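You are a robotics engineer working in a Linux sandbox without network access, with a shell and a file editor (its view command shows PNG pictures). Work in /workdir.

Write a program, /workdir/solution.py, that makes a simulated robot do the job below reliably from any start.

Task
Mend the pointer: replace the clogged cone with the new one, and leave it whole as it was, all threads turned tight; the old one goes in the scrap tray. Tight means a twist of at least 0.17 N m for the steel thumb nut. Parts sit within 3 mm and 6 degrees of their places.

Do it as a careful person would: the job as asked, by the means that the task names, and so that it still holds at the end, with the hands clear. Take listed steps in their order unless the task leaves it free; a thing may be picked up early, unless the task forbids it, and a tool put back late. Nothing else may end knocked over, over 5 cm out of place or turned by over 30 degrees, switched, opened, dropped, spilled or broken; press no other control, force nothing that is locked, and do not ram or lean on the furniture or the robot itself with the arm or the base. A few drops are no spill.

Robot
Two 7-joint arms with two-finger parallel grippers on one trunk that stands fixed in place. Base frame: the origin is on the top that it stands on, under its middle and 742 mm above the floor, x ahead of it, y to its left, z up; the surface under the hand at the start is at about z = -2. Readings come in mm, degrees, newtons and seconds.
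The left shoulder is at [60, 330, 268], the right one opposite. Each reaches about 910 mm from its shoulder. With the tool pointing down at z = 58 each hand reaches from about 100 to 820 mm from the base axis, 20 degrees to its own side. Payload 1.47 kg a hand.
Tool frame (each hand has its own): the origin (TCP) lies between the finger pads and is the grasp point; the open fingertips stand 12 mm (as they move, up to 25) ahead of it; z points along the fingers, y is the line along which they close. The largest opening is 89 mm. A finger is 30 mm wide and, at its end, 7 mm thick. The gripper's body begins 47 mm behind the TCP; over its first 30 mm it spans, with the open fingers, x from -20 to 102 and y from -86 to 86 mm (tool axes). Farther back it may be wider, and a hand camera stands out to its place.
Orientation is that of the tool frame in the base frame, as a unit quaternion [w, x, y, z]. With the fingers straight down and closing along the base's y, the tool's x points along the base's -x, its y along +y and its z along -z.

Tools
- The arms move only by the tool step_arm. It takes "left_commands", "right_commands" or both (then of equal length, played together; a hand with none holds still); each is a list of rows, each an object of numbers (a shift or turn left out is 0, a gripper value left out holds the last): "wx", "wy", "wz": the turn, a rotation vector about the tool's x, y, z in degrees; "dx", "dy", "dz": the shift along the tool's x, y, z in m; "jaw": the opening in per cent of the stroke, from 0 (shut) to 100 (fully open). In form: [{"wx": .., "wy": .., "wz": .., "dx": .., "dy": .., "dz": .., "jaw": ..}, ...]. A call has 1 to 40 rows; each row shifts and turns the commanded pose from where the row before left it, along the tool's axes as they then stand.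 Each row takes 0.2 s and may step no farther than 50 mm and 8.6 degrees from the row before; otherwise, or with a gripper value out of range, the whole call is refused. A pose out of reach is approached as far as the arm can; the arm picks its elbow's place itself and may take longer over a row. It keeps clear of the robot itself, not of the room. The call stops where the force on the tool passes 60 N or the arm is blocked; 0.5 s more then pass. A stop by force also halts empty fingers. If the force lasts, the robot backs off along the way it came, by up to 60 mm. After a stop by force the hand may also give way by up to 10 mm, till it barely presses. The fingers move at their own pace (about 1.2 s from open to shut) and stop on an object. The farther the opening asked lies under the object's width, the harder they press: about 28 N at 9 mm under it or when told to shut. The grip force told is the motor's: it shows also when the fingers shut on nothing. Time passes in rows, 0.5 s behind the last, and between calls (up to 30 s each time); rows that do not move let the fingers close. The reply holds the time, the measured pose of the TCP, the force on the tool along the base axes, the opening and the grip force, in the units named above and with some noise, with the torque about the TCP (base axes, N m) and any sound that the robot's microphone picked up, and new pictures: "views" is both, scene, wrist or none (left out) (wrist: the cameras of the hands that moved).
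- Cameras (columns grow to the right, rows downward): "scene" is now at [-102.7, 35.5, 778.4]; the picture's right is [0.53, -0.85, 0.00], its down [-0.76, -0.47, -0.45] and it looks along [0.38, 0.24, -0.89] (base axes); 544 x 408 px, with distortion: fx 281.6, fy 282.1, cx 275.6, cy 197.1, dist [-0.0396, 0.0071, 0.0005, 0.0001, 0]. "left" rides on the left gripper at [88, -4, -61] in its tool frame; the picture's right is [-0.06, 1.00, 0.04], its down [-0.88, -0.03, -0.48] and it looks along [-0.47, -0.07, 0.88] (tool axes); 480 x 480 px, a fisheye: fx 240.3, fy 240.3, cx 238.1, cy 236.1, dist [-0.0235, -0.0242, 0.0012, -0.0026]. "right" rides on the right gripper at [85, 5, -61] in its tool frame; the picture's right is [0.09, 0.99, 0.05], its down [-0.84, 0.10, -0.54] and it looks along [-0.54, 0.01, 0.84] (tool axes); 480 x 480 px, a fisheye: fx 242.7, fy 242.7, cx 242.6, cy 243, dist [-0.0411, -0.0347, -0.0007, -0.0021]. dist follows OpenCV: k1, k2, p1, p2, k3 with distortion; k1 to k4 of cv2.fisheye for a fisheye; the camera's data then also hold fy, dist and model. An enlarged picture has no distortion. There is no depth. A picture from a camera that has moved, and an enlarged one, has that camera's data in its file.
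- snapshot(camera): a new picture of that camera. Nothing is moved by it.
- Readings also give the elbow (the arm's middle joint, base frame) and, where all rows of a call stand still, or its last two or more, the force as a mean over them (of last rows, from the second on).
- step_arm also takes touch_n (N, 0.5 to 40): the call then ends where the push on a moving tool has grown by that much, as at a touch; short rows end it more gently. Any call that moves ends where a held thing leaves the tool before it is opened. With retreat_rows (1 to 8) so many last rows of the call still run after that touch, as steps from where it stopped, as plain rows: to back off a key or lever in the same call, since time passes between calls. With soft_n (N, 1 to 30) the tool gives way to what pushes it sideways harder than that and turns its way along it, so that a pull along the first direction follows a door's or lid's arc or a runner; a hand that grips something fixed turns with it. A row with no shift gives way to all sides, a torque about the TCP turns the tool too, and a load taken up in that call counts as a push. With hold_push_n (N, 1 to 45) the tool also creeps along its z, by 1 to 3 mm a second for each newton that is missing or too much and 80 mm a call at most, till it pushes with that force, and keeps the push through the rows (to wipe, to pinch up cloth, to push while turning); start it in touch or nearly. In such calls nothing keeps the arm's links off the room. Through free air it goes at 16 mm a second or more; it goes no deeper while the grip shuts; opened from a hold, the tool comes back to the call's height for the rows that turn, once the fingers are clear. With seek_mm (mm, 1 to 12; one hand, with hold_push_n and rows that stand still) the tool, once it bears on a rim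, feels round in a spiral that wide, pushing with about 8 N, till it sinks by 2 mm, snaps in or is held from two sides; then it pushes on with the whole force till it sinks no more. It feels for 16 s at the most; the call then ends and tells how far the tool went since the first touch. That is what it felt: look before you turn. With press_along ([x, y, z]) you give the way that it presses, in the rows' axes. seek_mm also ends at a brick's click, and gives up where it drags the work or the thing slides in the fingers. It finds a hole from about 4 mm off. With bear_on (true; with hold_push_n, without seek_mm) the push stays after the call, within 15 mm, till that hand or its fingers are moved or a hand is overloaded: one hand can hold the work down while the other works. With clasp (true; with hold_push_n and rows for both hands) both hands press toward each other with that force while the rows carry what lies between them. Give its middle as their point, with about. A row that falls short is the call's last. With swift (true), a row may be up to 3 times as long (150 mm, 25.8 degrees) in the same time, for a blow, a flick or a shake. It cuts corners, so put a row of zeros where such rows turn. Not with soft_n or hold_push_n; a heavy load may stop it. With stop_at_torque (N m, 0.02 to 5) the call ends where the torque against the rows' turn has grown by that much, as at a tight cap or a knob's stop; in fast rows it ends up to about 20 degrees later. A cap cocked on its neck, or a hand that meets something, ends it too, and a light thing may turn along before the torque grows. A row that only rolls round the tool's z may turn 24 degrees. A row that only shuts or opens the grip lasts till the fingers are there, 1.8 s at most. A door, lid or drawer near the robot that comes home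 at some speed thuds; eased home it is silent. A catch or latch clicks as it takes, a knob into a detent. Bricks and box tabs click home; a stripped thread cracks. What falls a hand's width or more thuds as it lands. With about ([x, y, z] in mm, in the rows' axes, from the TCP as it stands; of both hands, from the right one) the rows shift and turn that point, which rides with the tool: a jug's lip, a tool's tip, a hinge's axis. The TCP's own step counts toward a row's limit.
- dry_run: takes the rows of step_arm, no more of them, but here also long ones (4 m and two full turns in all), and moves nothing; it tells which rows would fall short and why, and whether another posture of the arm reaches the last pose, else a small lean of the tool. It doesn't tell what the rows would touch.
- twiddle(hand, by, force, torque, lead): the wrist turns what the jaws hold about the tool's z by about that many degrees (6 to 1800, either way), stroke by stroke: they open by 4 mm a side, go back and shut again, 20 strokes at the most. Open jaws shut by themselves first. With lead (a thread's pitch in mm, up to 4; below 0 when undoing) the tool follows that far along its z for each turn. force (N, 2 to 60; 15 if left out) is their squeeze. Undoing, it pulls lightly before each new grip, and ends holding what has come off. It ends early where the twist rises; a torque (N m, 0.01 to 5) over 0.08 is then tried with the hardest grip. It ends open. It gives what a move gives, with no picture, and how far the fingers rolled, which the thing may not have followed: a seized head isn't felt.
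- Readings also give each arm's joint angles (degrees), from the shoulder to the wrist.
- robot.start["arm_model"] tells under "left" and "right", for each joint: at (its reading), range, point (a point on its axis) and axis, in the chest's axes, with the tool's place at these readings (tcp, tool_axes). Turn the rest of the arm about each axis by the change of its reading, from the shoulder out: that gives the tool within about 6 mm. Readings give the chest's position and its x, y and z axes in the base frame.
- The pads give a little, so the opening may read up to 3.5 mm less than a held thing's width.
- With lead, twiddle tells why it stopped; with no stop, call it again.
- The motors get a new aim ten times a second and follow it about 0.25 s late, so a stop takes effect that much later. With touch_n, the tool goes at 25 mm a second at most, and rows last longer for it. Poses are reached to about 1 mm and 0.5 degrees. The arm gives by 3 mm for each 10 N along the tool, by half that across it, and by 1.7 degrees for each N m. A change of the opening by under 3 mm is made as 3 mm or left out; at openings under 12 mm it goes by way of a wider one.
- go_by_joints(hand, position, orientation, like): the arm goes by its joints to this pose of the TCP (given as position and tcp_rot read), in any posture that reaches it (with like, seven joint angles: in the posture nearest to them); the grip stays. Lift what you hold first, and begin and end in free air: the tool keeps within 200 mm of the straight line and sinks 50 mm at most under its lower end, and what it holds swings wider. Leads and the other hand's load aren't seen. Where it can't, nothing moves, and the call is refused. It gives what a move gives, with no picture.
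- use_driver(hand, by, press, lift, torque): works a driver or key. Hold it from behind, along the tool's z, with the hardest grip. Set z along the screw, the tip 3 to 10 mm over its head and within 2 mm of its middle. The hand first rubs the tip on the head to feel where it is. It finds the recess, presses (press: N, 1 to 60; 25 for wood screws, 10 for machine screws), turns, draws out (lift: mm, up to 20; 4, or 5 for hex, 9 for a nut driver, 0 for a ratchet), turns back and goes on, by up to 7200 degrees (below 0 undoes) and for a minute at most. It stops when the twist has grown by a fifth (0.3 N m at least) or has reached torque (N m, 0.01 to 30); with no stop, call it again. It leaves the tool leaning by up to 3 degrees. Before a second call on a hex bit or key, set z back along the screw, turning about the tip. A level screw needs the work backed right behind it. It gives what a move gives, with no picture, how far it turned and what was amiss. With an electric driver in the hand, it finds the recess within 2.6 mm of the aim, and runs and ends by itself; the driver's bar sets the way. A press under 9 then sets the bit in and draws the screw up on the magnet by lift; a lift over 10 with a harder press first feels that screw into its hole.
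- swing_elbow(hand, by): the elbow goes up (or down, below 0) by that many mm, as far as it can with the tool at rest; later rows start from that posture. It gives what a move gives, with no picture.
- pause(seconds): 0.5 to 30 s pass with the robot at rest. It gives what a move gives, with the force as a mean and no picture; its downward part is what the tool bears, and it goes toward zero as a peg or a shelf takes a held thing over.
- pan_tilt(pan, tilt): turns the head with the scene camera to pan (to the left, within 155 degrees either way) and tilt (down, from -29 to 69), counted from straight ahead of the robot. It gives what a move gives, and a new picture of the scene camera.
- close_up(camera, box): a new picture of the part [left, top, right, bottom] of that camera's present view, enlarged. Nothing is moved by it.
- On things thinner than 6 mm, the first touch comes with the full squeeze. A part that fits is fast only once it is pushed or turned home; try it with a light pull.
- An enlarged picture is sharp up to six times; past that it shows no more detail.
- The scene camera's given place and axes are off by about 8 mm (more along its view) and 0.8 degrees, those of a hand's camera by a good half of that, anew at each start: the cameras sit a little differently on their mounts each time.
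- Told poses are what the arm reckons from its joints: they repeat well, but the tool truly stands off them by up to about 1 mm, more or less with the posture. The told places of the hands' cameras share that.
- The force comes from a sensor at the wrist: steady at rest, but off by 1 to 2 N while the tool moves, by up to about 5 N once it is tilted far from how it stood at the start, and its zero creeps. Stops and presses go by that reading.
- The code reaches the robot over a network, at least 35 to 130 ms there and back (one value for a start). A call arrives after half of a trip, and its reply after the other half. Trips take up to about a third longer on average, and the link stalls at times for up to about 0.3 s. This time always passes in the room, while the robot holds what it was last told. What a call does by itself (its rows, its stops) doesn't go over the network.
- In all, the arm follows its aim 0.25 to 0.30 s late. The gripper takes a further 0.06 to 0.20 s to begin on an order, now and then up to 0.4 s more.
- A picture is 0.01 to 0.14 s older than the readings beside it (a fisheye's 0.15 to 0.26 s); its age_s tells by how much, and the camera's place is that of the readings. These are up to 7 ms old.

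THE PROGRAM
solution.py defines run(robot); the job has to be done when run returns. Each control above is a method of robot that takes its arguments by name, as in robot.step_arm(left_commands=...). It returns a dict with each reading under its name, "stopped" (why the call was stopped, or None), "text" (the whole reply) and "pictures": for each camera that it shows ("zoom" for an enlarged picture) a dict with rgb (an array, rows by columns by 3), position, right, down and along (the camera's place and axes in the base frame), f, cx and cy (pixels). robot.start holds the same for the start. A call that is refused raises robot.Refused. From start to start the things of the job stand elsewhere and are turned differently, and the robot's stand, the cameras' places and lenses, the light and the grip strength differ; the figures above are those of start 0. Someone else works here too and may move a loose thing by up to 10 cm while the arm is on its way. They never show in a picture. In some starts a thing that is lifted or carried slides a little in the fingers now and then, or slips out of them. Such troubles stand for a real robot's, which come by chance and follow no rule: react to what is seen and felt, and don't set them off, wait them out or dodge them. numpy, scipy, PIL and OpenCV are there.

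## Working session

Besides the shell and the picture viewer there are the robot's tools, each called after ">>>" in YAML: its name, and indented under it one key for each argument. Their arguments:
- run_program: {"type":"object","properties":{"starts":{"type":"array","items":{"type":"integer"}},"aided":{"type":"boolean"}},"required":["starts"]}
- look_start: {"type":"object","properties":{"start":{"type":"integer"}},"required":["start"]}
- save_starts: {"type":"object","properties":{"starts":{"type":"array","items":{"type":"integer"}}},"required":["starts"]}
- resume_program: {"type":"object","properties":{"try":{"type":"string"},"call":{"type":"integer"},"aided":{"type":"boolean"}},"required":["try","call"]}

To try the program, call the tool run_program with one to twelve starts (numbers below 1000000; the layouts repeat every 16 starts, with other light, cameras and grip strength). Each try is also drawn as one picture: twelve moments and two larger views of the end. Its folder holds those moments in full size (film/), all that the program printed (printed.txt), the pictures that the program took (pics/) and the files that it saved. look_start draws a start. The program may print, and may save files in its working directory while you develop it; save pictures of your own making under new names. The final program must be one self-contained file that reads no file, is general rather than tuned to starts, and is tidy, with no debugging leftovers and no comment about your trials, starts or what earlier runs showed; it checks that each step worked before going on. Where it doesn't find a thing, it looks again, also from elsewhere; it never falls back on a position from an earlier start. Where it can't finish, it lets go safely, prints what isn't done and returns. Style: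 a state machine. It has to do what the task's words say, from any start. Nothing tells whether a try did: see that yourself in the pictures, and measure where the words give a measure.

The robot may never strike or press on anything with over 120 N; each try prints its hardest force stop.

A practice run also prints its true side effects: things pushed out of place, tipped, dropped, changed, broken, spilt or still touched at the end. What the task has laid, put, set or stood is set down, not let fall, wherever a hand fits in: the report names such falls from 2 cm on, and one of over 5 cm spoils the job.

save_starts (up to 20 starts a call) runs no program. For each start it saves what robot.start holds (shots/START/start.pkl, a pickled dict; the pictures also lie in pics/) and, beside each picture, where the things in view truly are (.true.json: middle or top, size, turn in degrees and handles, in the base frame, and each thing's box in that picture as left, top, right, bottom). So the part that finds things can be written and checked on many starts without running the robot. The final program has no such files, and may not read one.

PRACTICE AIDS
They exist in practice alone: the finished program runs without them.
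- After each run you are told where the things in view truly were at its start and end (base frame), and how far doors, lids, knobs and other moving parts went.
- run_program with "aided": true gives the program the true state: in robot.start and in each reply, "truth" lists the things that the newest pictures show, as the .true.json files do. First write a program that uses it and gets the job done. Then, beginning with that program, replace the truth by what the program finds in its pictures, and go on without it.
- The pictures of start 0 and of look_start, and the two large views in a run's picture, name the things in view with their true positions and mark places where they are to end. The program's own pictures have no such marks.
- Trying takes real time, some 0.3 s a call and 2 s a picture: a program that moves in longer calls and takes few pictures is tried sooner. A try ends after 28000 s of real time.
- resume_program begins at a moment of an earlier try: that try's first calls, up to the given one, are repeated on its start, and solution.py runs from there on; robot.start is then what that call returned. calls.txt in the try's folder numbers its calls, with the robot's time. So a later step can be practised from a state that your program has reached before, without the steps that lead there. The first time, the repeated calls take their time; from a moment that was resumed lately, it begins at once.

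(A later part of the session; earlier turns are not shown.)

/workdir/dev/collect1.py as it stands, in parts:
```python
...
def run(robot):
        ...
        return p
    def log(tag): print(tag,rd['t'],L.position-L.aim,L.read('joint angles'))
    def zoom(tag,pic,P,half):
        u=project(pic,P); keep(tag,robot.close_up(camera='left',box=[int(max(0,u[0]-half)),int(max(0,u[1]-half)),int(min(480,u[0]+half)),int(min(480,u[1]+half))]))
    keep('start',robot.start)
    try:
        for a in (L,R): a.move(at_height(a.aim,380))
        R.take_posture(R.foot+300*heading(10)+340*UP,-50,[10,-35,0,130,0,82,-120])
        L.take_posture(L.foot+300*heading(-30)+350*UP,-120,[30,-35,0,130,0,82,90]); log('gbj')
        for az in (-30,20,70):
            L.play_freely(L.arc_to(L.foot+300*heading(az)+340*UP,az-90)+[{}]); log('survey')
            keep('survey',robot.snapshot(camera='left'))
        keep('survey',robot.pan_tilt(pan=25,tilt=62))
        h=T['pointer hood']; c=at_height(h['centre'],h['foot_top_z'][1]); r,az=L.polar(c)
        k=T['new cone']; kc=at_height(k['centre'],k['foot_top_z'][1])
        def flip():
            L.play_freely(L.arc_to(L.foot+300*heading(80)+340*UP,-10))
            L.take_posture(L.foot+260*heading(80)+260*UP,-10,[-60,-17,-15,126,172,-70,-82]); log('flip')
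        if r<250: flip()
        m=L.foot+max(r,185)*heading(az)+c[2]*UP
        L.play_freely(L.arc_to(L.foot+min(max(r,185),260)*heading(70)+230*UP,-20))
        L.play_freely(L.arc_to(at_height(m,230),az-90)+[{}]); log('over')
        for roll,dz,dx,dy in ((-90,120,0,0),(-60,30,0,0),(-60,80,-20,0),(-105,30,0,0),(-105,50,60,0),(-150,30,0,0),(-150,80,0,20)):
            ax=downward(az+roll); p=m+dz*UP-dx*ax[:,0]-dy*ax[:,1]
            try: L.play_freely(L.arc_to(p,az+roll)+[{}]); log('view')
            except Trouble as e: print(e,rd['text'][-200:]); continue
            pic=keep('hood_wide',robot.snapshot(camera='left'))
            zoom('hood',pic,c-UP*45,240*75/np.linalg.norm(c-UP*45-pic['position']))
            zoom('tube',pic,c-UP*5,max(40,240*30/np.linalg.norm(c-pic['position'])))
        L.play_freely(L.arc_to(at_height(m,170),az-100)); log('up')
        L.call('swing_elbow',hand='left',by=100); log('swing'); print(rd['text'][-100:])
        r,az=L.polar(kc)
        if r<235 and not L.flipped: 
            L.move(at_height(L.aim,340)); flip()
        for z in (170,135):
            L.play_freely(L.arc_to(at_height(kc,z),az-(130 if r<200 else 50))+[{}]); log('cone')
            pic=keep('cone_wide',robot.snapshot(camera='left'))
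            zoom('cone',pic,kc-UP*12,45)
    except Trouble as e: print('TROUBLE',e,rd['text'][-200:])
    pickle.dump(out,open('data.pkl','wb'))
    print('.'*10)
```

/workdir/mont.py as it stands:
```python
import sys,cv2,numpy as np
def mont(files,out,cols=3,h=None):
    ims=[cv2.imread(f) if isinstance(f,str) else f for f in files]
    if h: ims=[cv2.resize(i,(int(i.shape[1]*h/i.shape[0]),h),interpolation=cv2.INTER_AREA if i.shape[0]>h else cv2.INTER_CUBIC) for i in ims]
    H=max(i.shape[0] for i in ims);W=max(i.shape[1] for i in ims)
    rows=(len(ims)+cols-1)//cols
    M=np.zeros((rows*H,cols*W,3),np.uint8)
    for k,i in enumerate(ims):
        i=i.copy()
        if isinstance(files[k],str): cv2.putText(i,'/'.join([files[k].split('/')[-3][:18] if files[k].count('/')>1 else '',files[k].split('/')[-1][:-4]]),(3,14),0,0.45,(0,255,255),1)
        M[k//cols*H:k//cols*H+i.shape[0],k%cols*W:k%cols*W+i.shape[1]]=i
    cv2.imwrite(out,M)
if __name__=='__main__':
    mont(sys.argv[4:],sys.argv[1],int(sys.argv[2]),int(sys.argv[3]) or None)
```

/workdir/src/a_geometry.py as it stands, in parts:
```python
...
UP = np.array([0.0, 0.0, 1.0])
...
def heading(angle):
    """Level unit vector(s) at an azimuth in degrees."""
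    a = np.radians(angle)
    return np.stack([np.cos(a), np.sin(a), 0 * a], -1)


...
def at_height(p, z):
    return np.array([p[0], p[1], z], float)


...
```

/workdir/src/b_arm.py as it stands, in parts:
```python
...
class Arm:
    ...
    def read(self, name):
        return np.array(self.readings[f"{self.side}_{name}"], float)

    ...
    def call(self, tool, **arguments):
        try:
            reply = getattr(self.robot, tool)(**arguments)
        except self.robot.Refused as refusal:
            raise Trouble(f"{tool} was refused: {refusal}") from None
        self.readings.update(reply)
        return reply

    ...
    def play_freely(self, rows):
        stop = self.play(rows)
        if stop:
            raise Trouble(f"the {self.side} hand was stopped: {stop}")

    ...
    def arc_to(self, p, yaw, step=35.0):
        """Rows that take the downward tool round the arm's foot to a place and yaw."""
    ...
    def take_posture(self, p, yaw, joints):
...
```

>>> run_program:
  starts: [0,5,8]
  aided: true

```text
start 0: the program ran to its end; ended at 48 s after 51 calls; force stops 0; side effects: none; picture: runs/016_start0/film.png
truly, at the start (base frame, mm): new cone middle [395.0, 312.0, 13.0], turned -89.0 degrees; pointer hood middle [286.0, 278.0, 64.0], turned -79.0 degrees; scrap tray top [244.0, 101.0, 2.0], turned -144.0 degrees; leaflet middle [533.0, 368.0, 122.0], turned -96.0 degrees; tone block middle [346.0, -69.0, 8.0], turned -69.0 degrees; tone block middle [387.0, -159.0, 8.0], turned 0.0 degrees; scrap tray middle [244.0, 101.0, 11.0], turned -144.0 degrees; tone block middle [202.0, -23.0, 8.0], turned -79.0 degrees; tone block middle [368.0, -241.0, 8.0], turned 175.0 degrees; pointer base middle [286.0, 278.0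, 41.0], turned -79.0 degrees; tone scale frame middle [218.0, -230.0, 5.0], turned -96.0 degrees
truly, at the end (base frame, mm): new cone middle [395.0, 312.0, 13.0], turned -89.0 degrees; pointer hood middle [286.0, 278.0, 64.0], turned -79.0 degrees; scrap tray top [244.0, 101.0, 2.0], turned -144.0 degrees; leaflet middle [533.0, 368.0, 122.0], turned -96.0 degrees; pointer base middle [286.0, 278.0, 41.0], turned -79.0 degrees; scrap tray middle [244.0, 101.0, 11.0], turned -144.0 degrees; tone block middle [368.0, -241.0, 8.0], turned 175.0 degrees; tone block middle [303.0, -341.0, 8.0], turned -57.0 degrees; tone block middle [387.0, -159.0, 8.0], turned 0.0 degrees; tone scale frame middle [218.0, -230.0, 5.0], turned -96.0 degrees; tone block middle [240.0, -431.0, 8.0], turned -154.0 degrees; tone block middle [346.0, -69.0, 8.0], turned -69.0 degrees; tone block middle [202.0, -23.0, 8.0], turned -79.0 degrees; tone block middle [112.0, -436.0, 8.0], turned -67.0 degrees
gbj 7.2 [-0.4 -0.6  0.3] [ 27.6 -34.4   1.8 127.7   0.9  86.7  89. ]
survey 8.2 [-0.3 -0.3  0. ] [ 27.4 -34.7   1.9 129.6   1.1  85.2  89. ]
survey 10.8 [-0.7  0.7  0.4] [  4.3 -36.9 -17.  129.3 -10.1  86.4 101.1]
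survey 13.4 [-1.4  0.8  0.6] [-21.1 -43.9 -32.  128.3 -21.5  90.9 114.4]
flip 23.7 [-0.   0.   0.1] [-52.2 -13.2 -22.9 124.4 174.4 -68.1 -82.5]
over 27.8 [-0.6 -0.2 -0.4] [ 31.  -17.1 -14.1 133.7 175.3 -63.  -83.2]
view 28.8 [-0.5  0.3  0.6] [ 30.9 -17.1 -14.2 133.7 175.4 -63.  -83.3]
view 30.8 [-0.1  0.1 -0.2] [ 35.4  -9.8 -20.  142.7 175.4 -46.4 -54.1]
view 32.4 [ 0.1  0.3 -0.1] [ 33.9 -17.2 -20.5 140.1 172.9 -56.  -54.7]
view 34.9 [0.1 0.6 0. ] [ 45.  -10.2 -28.5 142.5 173.2 -46.9 -96.2]
view 36.5 [-0.2  0.1  0.2] [ 49.3 -13.3 -18.  142.4 174.6 -50.6 -82.5]
view 39.0 [-0.1  0.3  0.3] [  53.9  -11.3  -36.1  142.6  171.   -47.2 -138.3]
view 40.6 [-0.4 -0.   0. ] [  51.7  -19.8  -34.   140.3  167.   -57.2 -136.2]
up 43.1 [ 0.4 -0.4  0.1] [ 42.4 -13.3 -24.9 139.8 172.9 -52.7 -90.4]
swing 44.0 [ 0.2 -0.2  0.4] [ 42.5 -13.4 -25.  139.9 172.8 -52.8 -90.6]
 268.2]
chest axes: [[1.0, 0.0, 0.0], [0.0, 1.0, 0.0], [0.0, 0.0, 1.0]]
head pan, tilt: [25.1, 61.9]
cone 46.5 [-0.2  0.5  0.1] [ 123.1  -15.4 -110.6  119.4  162.7  -56.2  -31.5]
cone 47.8 [ 0.  -0.3  0.3] [ 127.3  -19.5 -113.4  122.4  157.2  -51.8  -26. ]
..........

start 5: the program ran to its end; ended at 46 s after 51 calls; force stops 0; side effects: none; picture: runs/016_start5/film.png
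truly, at the start (base frame, mm): new cone middle [152.0, 466.0, 8.0], turned -145.0 degrees; pointer hood middle [187.0, 349.0, 58.0], turned -76.0 degrees; scrap tray top [243.0, 185.0, -3.0], turned -58.0 degrees; tone block middle [468.0, -18.0, 5.0], turned 4.0 degrees; tone block middle [402.0, -82.0, 5.0], turned -148.0 degrees; tone block middle [358.0, 45.0, 5.0], turned -141.0 degrees; tone block middle [480.0, -183.0, 5.0], turned -82.0 degrees; tone scale frame middle [304.0, -151.0, 1.0], turned -75.0 degrees; tone block middle [238.0, 36.0, 5.0], turned -87.0 degrees; scrap tray middle [243.0, 185.0, 7.0], turned -58.0 degrees
truly, at the end (base frame, mm): new cone middle [152.0, 466.0, 8.0], turned -145.0 degrees; pointer hood middle [187.0, 349.0, 58.0], turned -76.0 degrees; scrap tray top [243.0, 185.0, -3.0], turned -58.0 degrees; pointer base middle [187.0, 349.0, 36.0], turned -76.0 degrees; leaflet middle [411.0, 442.0, 126.0], turned -78.0 degrees; scrap tray middle [243.0, 185.0, 7.0], turned -58.0 degrees; tone block middle [482.0, -330.0, 5.0], turned -75.0 degrees; tone block middle [313.0, -408.0, 5.0], turned 35.0 degrees; tone scale frame middle [304.0, -151.0, 1.0], turned -75.0 degrees; tone block middle [480.0, -183.0, 5.0], turned -82.0 degrees; tone block middle [402.0, -82.0, 5.0], turned -148.0 degrees; tone block middle [468.0, -18.0, 5.0], turned 4.0 degrees
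gbj 7.5 [-0.  -0.7 -0.6] [ 27.7 -34.3   1.6 127.7   0.9  86.8  89.1]
survey 8.5 [-0.7  0.4  0.3] [ 27.6 -34.8   1.8 129.6   1.   85.4  89. ]
survey 11.1 [-0.   0.7  0.4] [  4.4 -36.8 -17.  129.2 -10.2  86.5 101.5]
survey 13.7 [-0.8 -0.  -0.3] [-21.1 -44.1 -31.9 128.6 -21.7  90.8 114.8]
flip 24.4 [ 0.1 -0.4  0.1] [-52.6 -13.3 -22.6 124.5 174.4 -68.1 -82.3]
over 28.0 [-0.2 -0.7 -0.4] [  5.4 -26.5  -9.2 141.7 175.5 -64.8 -82.3]
view 29.0 [ 0.2 -0.5  0.1] [  5.5 -26.   -9.4 142.6 175.4 -63.4 -82.2]
view 30.8 [-0.2 -0.1 -0.5] [  5.4 -18.  -10.7 152.1 175.1 -45.6 -52.9]
view 32.3 [-0.7 -0.4  0.4] [  4.4 -26.1 -13.1 149.1 173.3 -56.5 -55.2]
view 34.5 [-0.  -0.5  0.3] [ 20.4 -19.6 -22.3 152.3 169.6 -46.3 -90.3]
view 35.9 [-0.  -0.2  0. ] [ 23.4 -21.7  -9.4 151.4 175.2 -50.  -78.8]
view 38.1 [ 0.1 -0.6  0.6] [  33.4  -22.   -32.5  152.5  164.5  -47.5 -128.2]
view 39.6 [ 0.4 -0.2  0.5] [  29.1  -30.6  -29.   149.7  163.1  -58.8 -129.1]
up 41.8 [-0.4 -0.6  0.5] [ 17.  -23.4 -18.6 148.7 171.  -54.1 -86.6]
swing 42.7 [-0.4 -0.6  0.6] [ 17.1 -23.4 -18.7 148.7 171.  -54.1 -86.7]
 267.9]
chest axes: [[1.0, 0.0, 0.0], [0.0, 1.0, 0.0], [0.0, 0.0, 1.0]]
head pan, tilt: [24.9, 62.1]
cone 44.5 [-0.1 -0.7  0.5] [ -1.7 -36.7 -34.3 154.1 156.9 -59.6 -92.4]
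cone 45.7 [-0.4 -0.9  0.5] [ -0.7 -32.9 -37.7 157.6 155.  -52.2 -91.9]
..........

start 8: the program ran to its end; ended at 16 s after 9 calls; force stops 1, the hardest at 79 N; side effects: none; picture: runs/016_start8/film.png
truly, at the start (base frame, mm): new cone middle [165.0, 199.0, 7.0], turned -40.0 degrees; pointer hood middle [260.0, 38.0, 56.0], turned -106.0 degrees; scrap tray top [214.0, -116.0, -4.0], turned -118.0 degrees; leaflet middle [504.0, -16.0, 131.0], turned -93.0 degrees; tone block middle [292.0, -208.0, 3.0], turned -81.0 degrees; pointer base middle [260.0, 38.0, 34.0], turned -106.0 degrees; scrap tray middle [214.0, -116.0, 6.0], turned -118.0 degrees; tone block middle [393.0, -336.0, 3.0], turned 21.0 degrees; tone block middle [218.0, -241.0, 3.0], turned -122.0 degrees
truly, at the end (base frame, mm): new cone middle [165.0, 199.0, 7.0], turned -40.0 degrees; pointer hood middle [260.0, 38.0, 56.0], turned -106.0 degrees; scrap tray top [214.0, -116.0, -4.0], turned -118.0 degrees; tone block middle [393.0, -336.0, 3.0], turned 21.0 degrees; tone block middle [292.0, -208.0, 3.0], turned -81.0 degrees; tone block middle [218.0, -241.0, 3.0], turned -122.0 degrees; tone block middle [307.0, -447.0, 3.0], turned 155.0 degrees; leaflet middle [504.0, -16.0, 131.0], turned -93.0 degrees; scrap tray middle [214.0, -116.0, 6.0], turned -118.0 degrees; tone scale frame middle [199.0, -459.0, -1.0], turned -103.0 degrees
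gbj 10.6 [-0.1  0.1 -0.4] [ 27.5 -34.6   1.7 127.9   1.   86.4  88.9]
survey 11.6 [-0.   0.1  0.1] [ 27.4 -34.9   1.8 129.7   1.   85.   88.8]
survey 14.1 [-0.2  0.4  0.2] [  4.2 -36.9 -16.8 129.4 -10.1  86.2 101.3]
TROUBLE the left hand was stopped: stopped in row 7 (left hand): the force on the tool passed its limit at 79 N (the readings are from after the stop); the commanded pose is now the measured one .2]
stops so far: 1, the hardest at 79 N
stopped in row 7 (left hand): the force on the tool passed its limit at 79 N (the readings are from after the stop); the commanded pose is now the measured one
..........
```

```bash
ls /workdir/runs/016_start0 /workdir; df -h /workdir | tail -1
```

```text
/workdir:
dev
mont.py
pics
runs
shots
solution.py
src
start0

/workdir/runs/016_start0:
calls.txt
data.pkl
film
film.png
pics
printed.txt
solution.py
/dev/vda        252G  1.6G   80G   2% /
```

```bash
cd /workdir && ls runs/016_start8/pics runs/016_start8/film; python3 mont.py /tmp/m.png 3 480 runs/016_start8/pics/00[5-9]_left.png $(ls runs/016_start8/film/* | tail -1) runs/016_start0/pics/00[5-9]_left.png runs/016_start0/pics/010_left.png runs/016_start0/pics/011_scene.png runs/016_start5/pics/011_scene.png runs/016_start5/pics/010_left.png
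```

```text
runs/016_start8/film:
00_0s.png
01_0s.png
02_5s.png
03_5s.png
04_5s.png
05_11s.png
06_11s.png
07_16s.png
08_16s.png
09_16s.png
10_16s.png
11_16s.png

runs/016_start8/pics:
000_left.json
000_left.png
000_right.json
000_right.png
000_scene.json
000_scene.png
008_left.json
008_left.png
010_left.json
010_left.png[ WARN:0@0.032] global loadsave.cpp:275 findDecoder imread_('runs/016_start0/pics/010_left.png'): can't open/read file: check file path/integrity
[ WARN:0@0.032] global loadsave.cpp:275 findDecoder imread_('runs/016_start0/pics/011_scene.png'): can't open/read file: check file path/integrity
[ WARN:0@0.032] global loadsave.cpp:275 findDecoder imread_('runs/016_start5/pics/011_scene.png'): can't open/read file: check file path/integrity
[ WARN:0@0.032] global loadsave.cpp:275 findDecoder imread_('runs/016_start5/pics/010_left.png'): can't open/read file: check file path/integrity
Traceback (most recent call last):
  File "/workdir/mont.py", line 14, in <module>
    mont(sys.argv[4:],sys.argv[1],int(sys.argv[2]),int(sys.argv[3]) or None)
    ~~~~^^^^^^^^^^^^^^^^^^^^^^^^^^^^^^^^^^^^^^^^^^^^^^^^^^^^^^^^^^^^^^^^^^^^
  File "/workdir/mont.py", line 4, in mont
    if h: ims=[cv2.resize(i,(int(i.shape[1]*h/i.shape[0]),h),interpolation=cv2.INTER_AREA if i.shape[0]>h else cv2.INTER_CUBIC) for i in ims]
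                                 ^^^^^^^
AttributeError: 'NoneType' object has no attribute 'shape'
```

View /tmp/m.png

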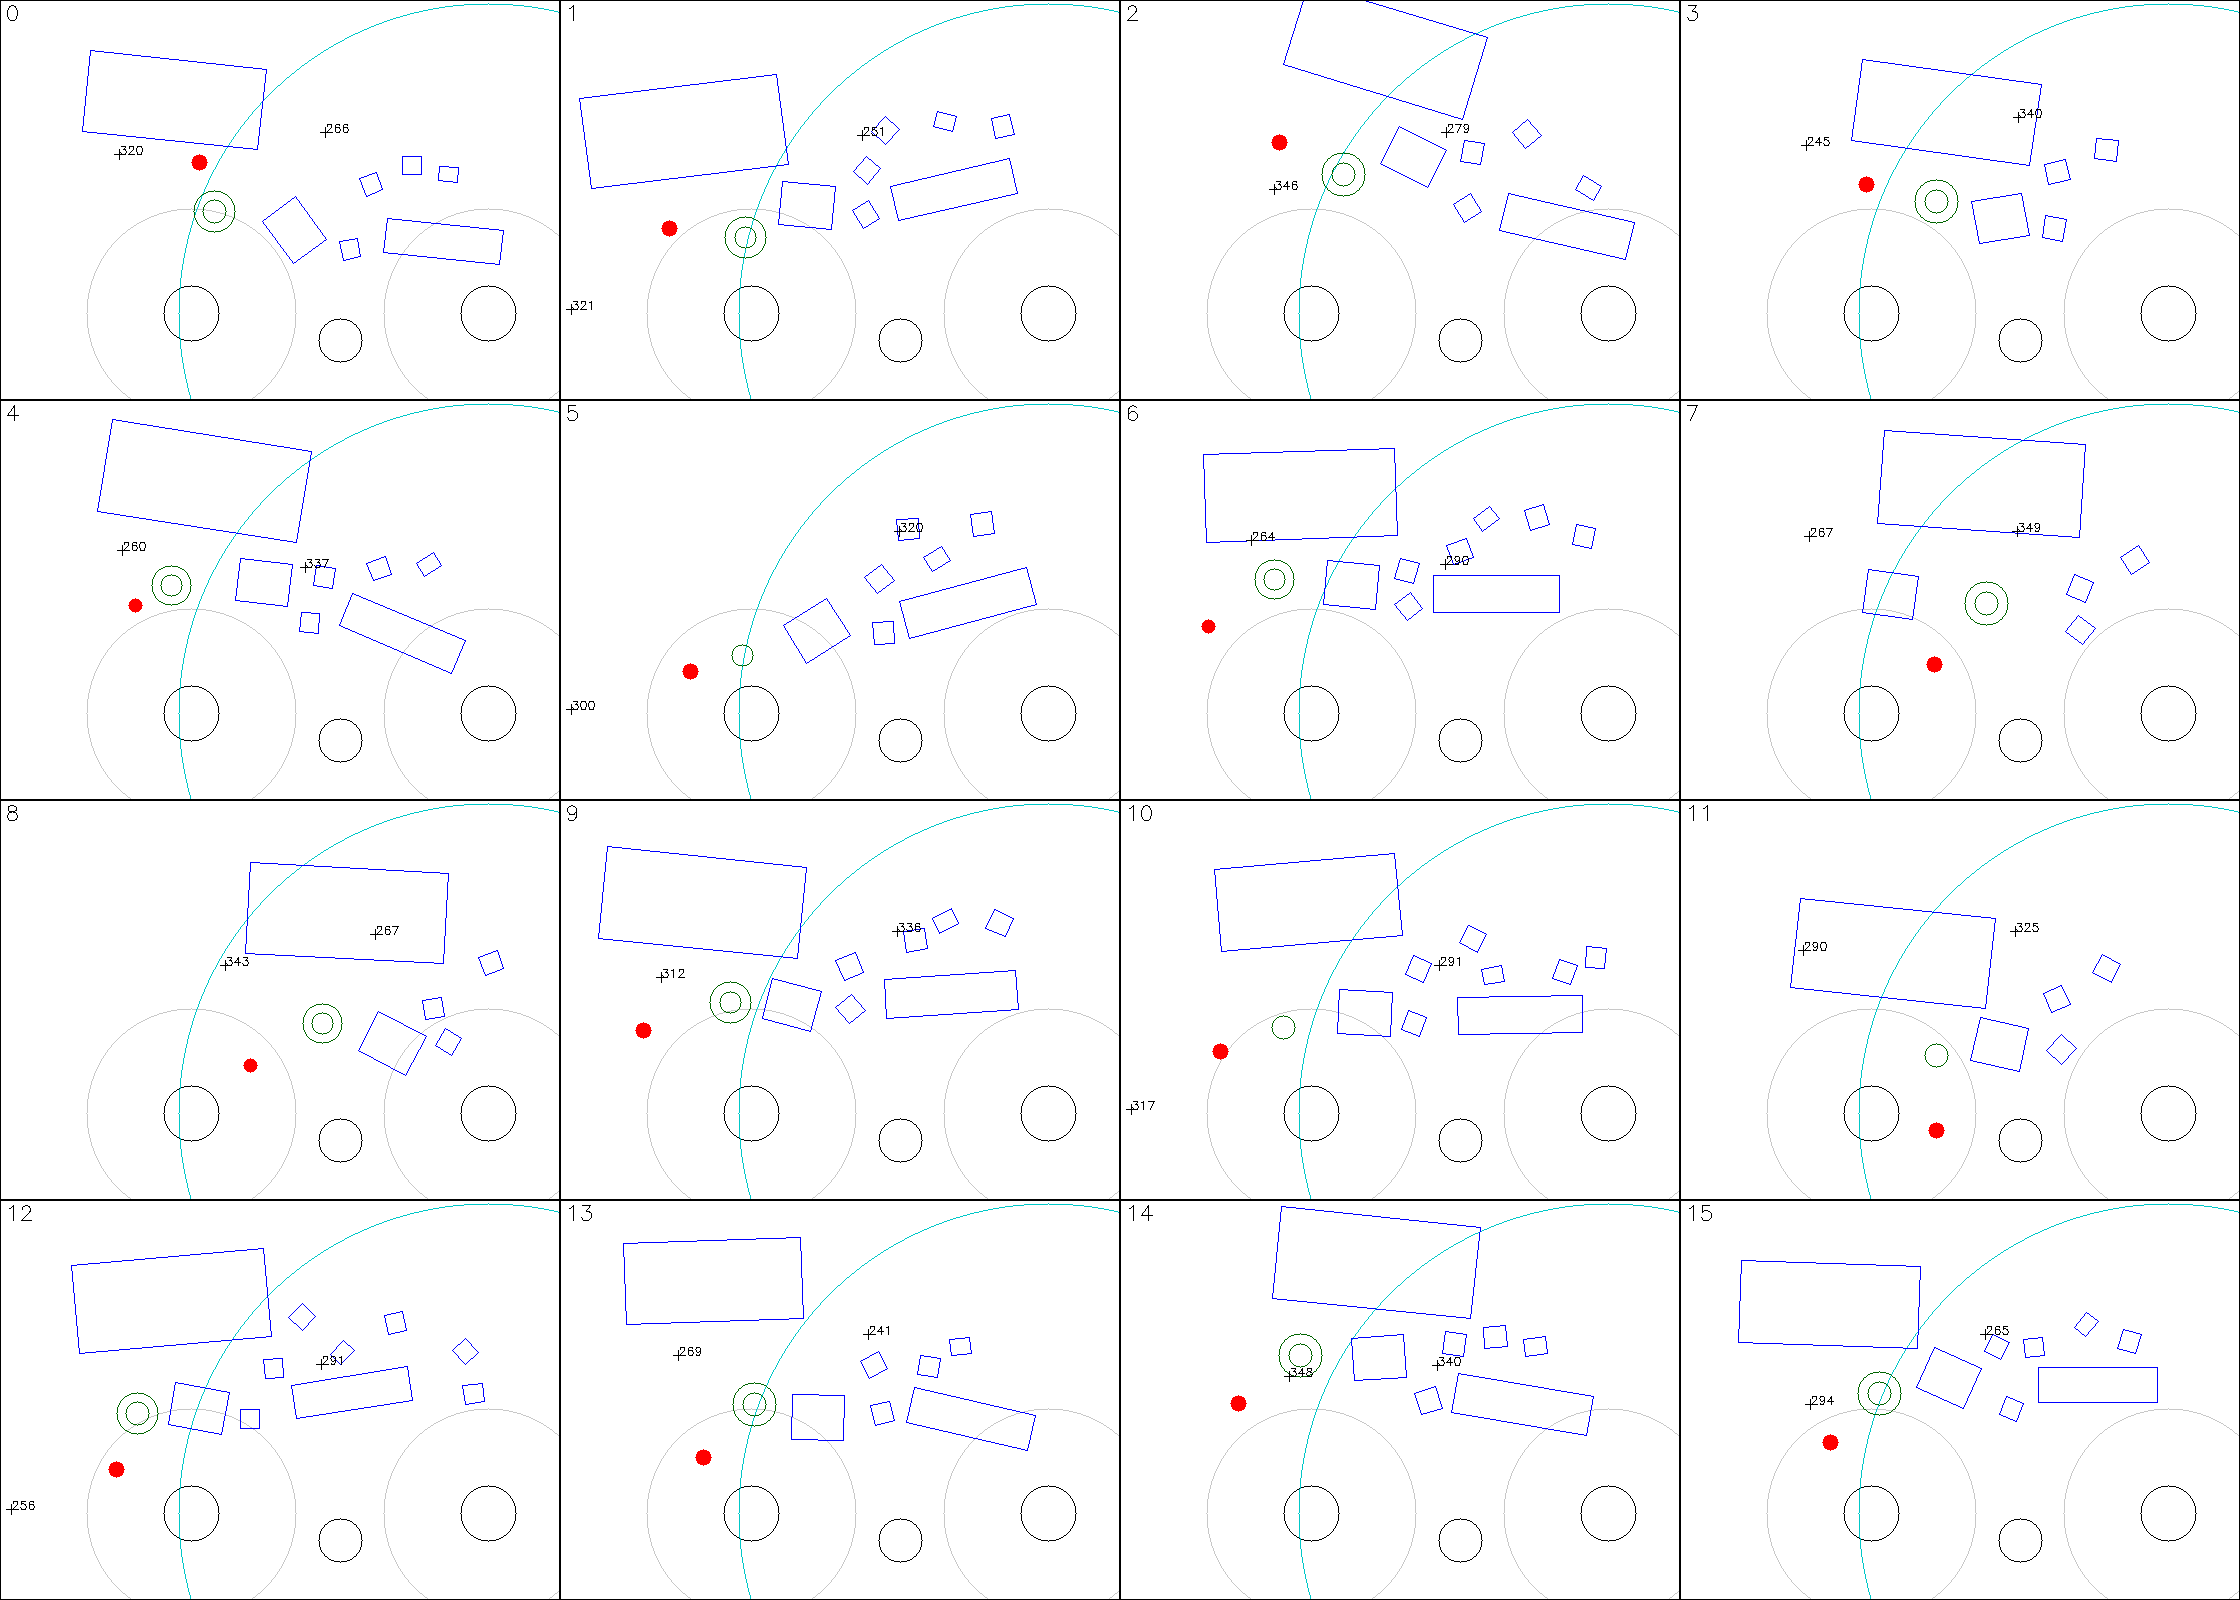

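```bash
cd /workdir && python3 mont.py /tmp/m.png 3 408 runs/016_start8/pics/0{08,10}_left.png runs/016_start8/film/11_16s.png runs/016_start5/pics/0{08,10,12}_left.png 2>&1 | tail -1; ls runs/016_start5/pics | head -20 | tr '\n' ' '
```

```text
AttributeError: 'NoneType' object has no attribute 'shape'
000_left.json 000_left.png 000_right.json 000_right.png 000_scene.json 000_scene.png 007_left.json 007_left.png 009_left.json 009_left.png 012_left.json 012_left.png 013_scene.json 013_scene.png 020_left.json 020_left.png 021_zoom.json 021_zoom.png 022_zoom.json 022_zoom.png 
```

```bash
cd /workdir && rm /tmp/m.png; python3 mont.py /tmp/m.png 3 408 runs/016_start8/pics/0{08,10}_left.png runs/016_start8/film/11_16s.png runs/016_start5/pics/0{07,09,12}_left.png 2>&1 | tail -1
```

```text
(no output)
```

View /tmp/m.png

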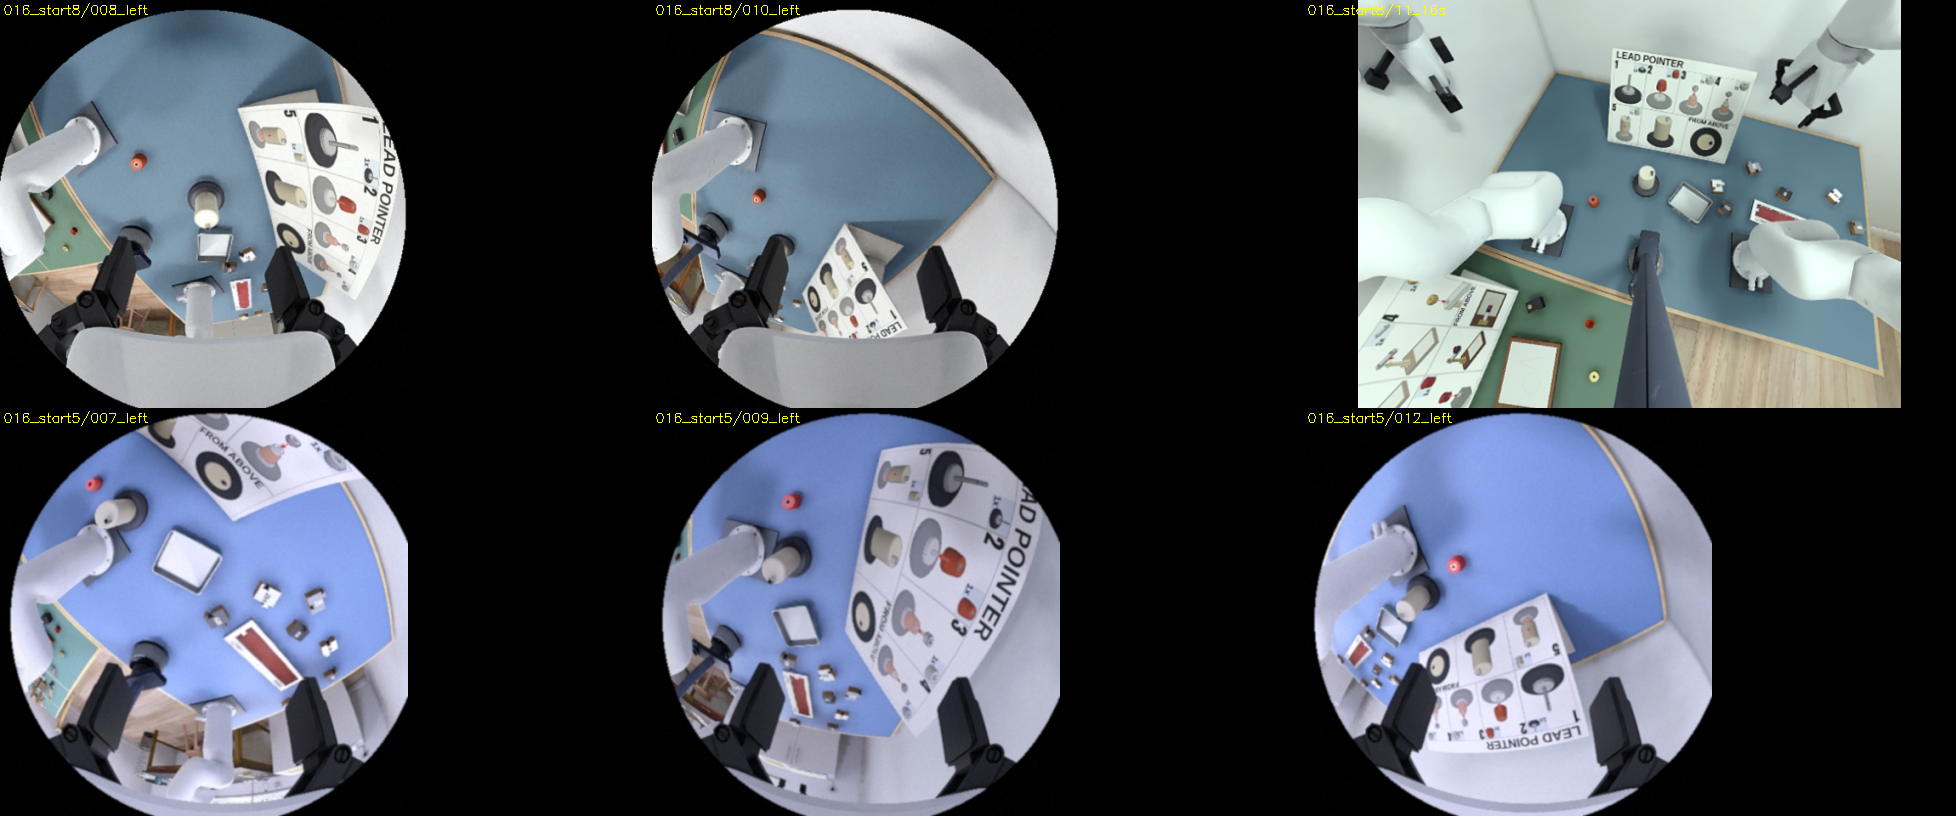

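```bash
cd /workdir && python3 - <<'E'
s=open('dev/collect1.py').read()
s=s.replace("L.take_posture(L.foot+300*heading(-30)+350*UP,-120,[30,-35,0,130,0,82,90])","L.take_posture(L.foot+300*heading(-5)+350*UP,-95,[5,-35,0,130,0,82,90])")
s=s.replace("for az in (-30,20,70):","for az in (12,-25):")
s=s.replace("""L.play_freely(L.arc_to(L.foot+300*heading(80)+340*UP,-10))
            L.take_posture(L.foot+260*heading(80)+260*UP,-10,[-60,-17,-15,126,172,-70,-82])""","""L.play_freely(L.arc_to(L.foot+300*heading(-45)+340*UP,-135))
            L.take_posture(L.foot+230*heading(-45)+320*UP,-135,[55,-27,-8,126,174,-82,-85])""")
s=s.replace("        L.play_freely(L.arc_to(L.foot+min(max(r,185),260)*heading(70)+230*UP,-20))\n","        L.play_freely(L.arc_to(at_height(m,310),az-90))\n")
s=s.replace("        L.call('swing_elbow',hand='left',by=100); log('swing'); print(rd['text'][-100:])\n","")
s=s.replace("    print('.'*10)","    print(' '*1500)")
open('dev/collect1.py','w').write(s)
E
cat src/a_geometry.py src/b_arm.py dev/collect1.py > solution.py; sed -i "s/def log(tag): print(tag,rd\['t'\],L.position-L.aim,L.read('joint angles'))/def log(tag): print(tag,rd['t'],L.position-L.aim,L.read('joint angles'),file=open('log.txt','a'))/; /print(' '\*1500)/d" solution.py dev/collect1.py
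```

```text
(no output)
```

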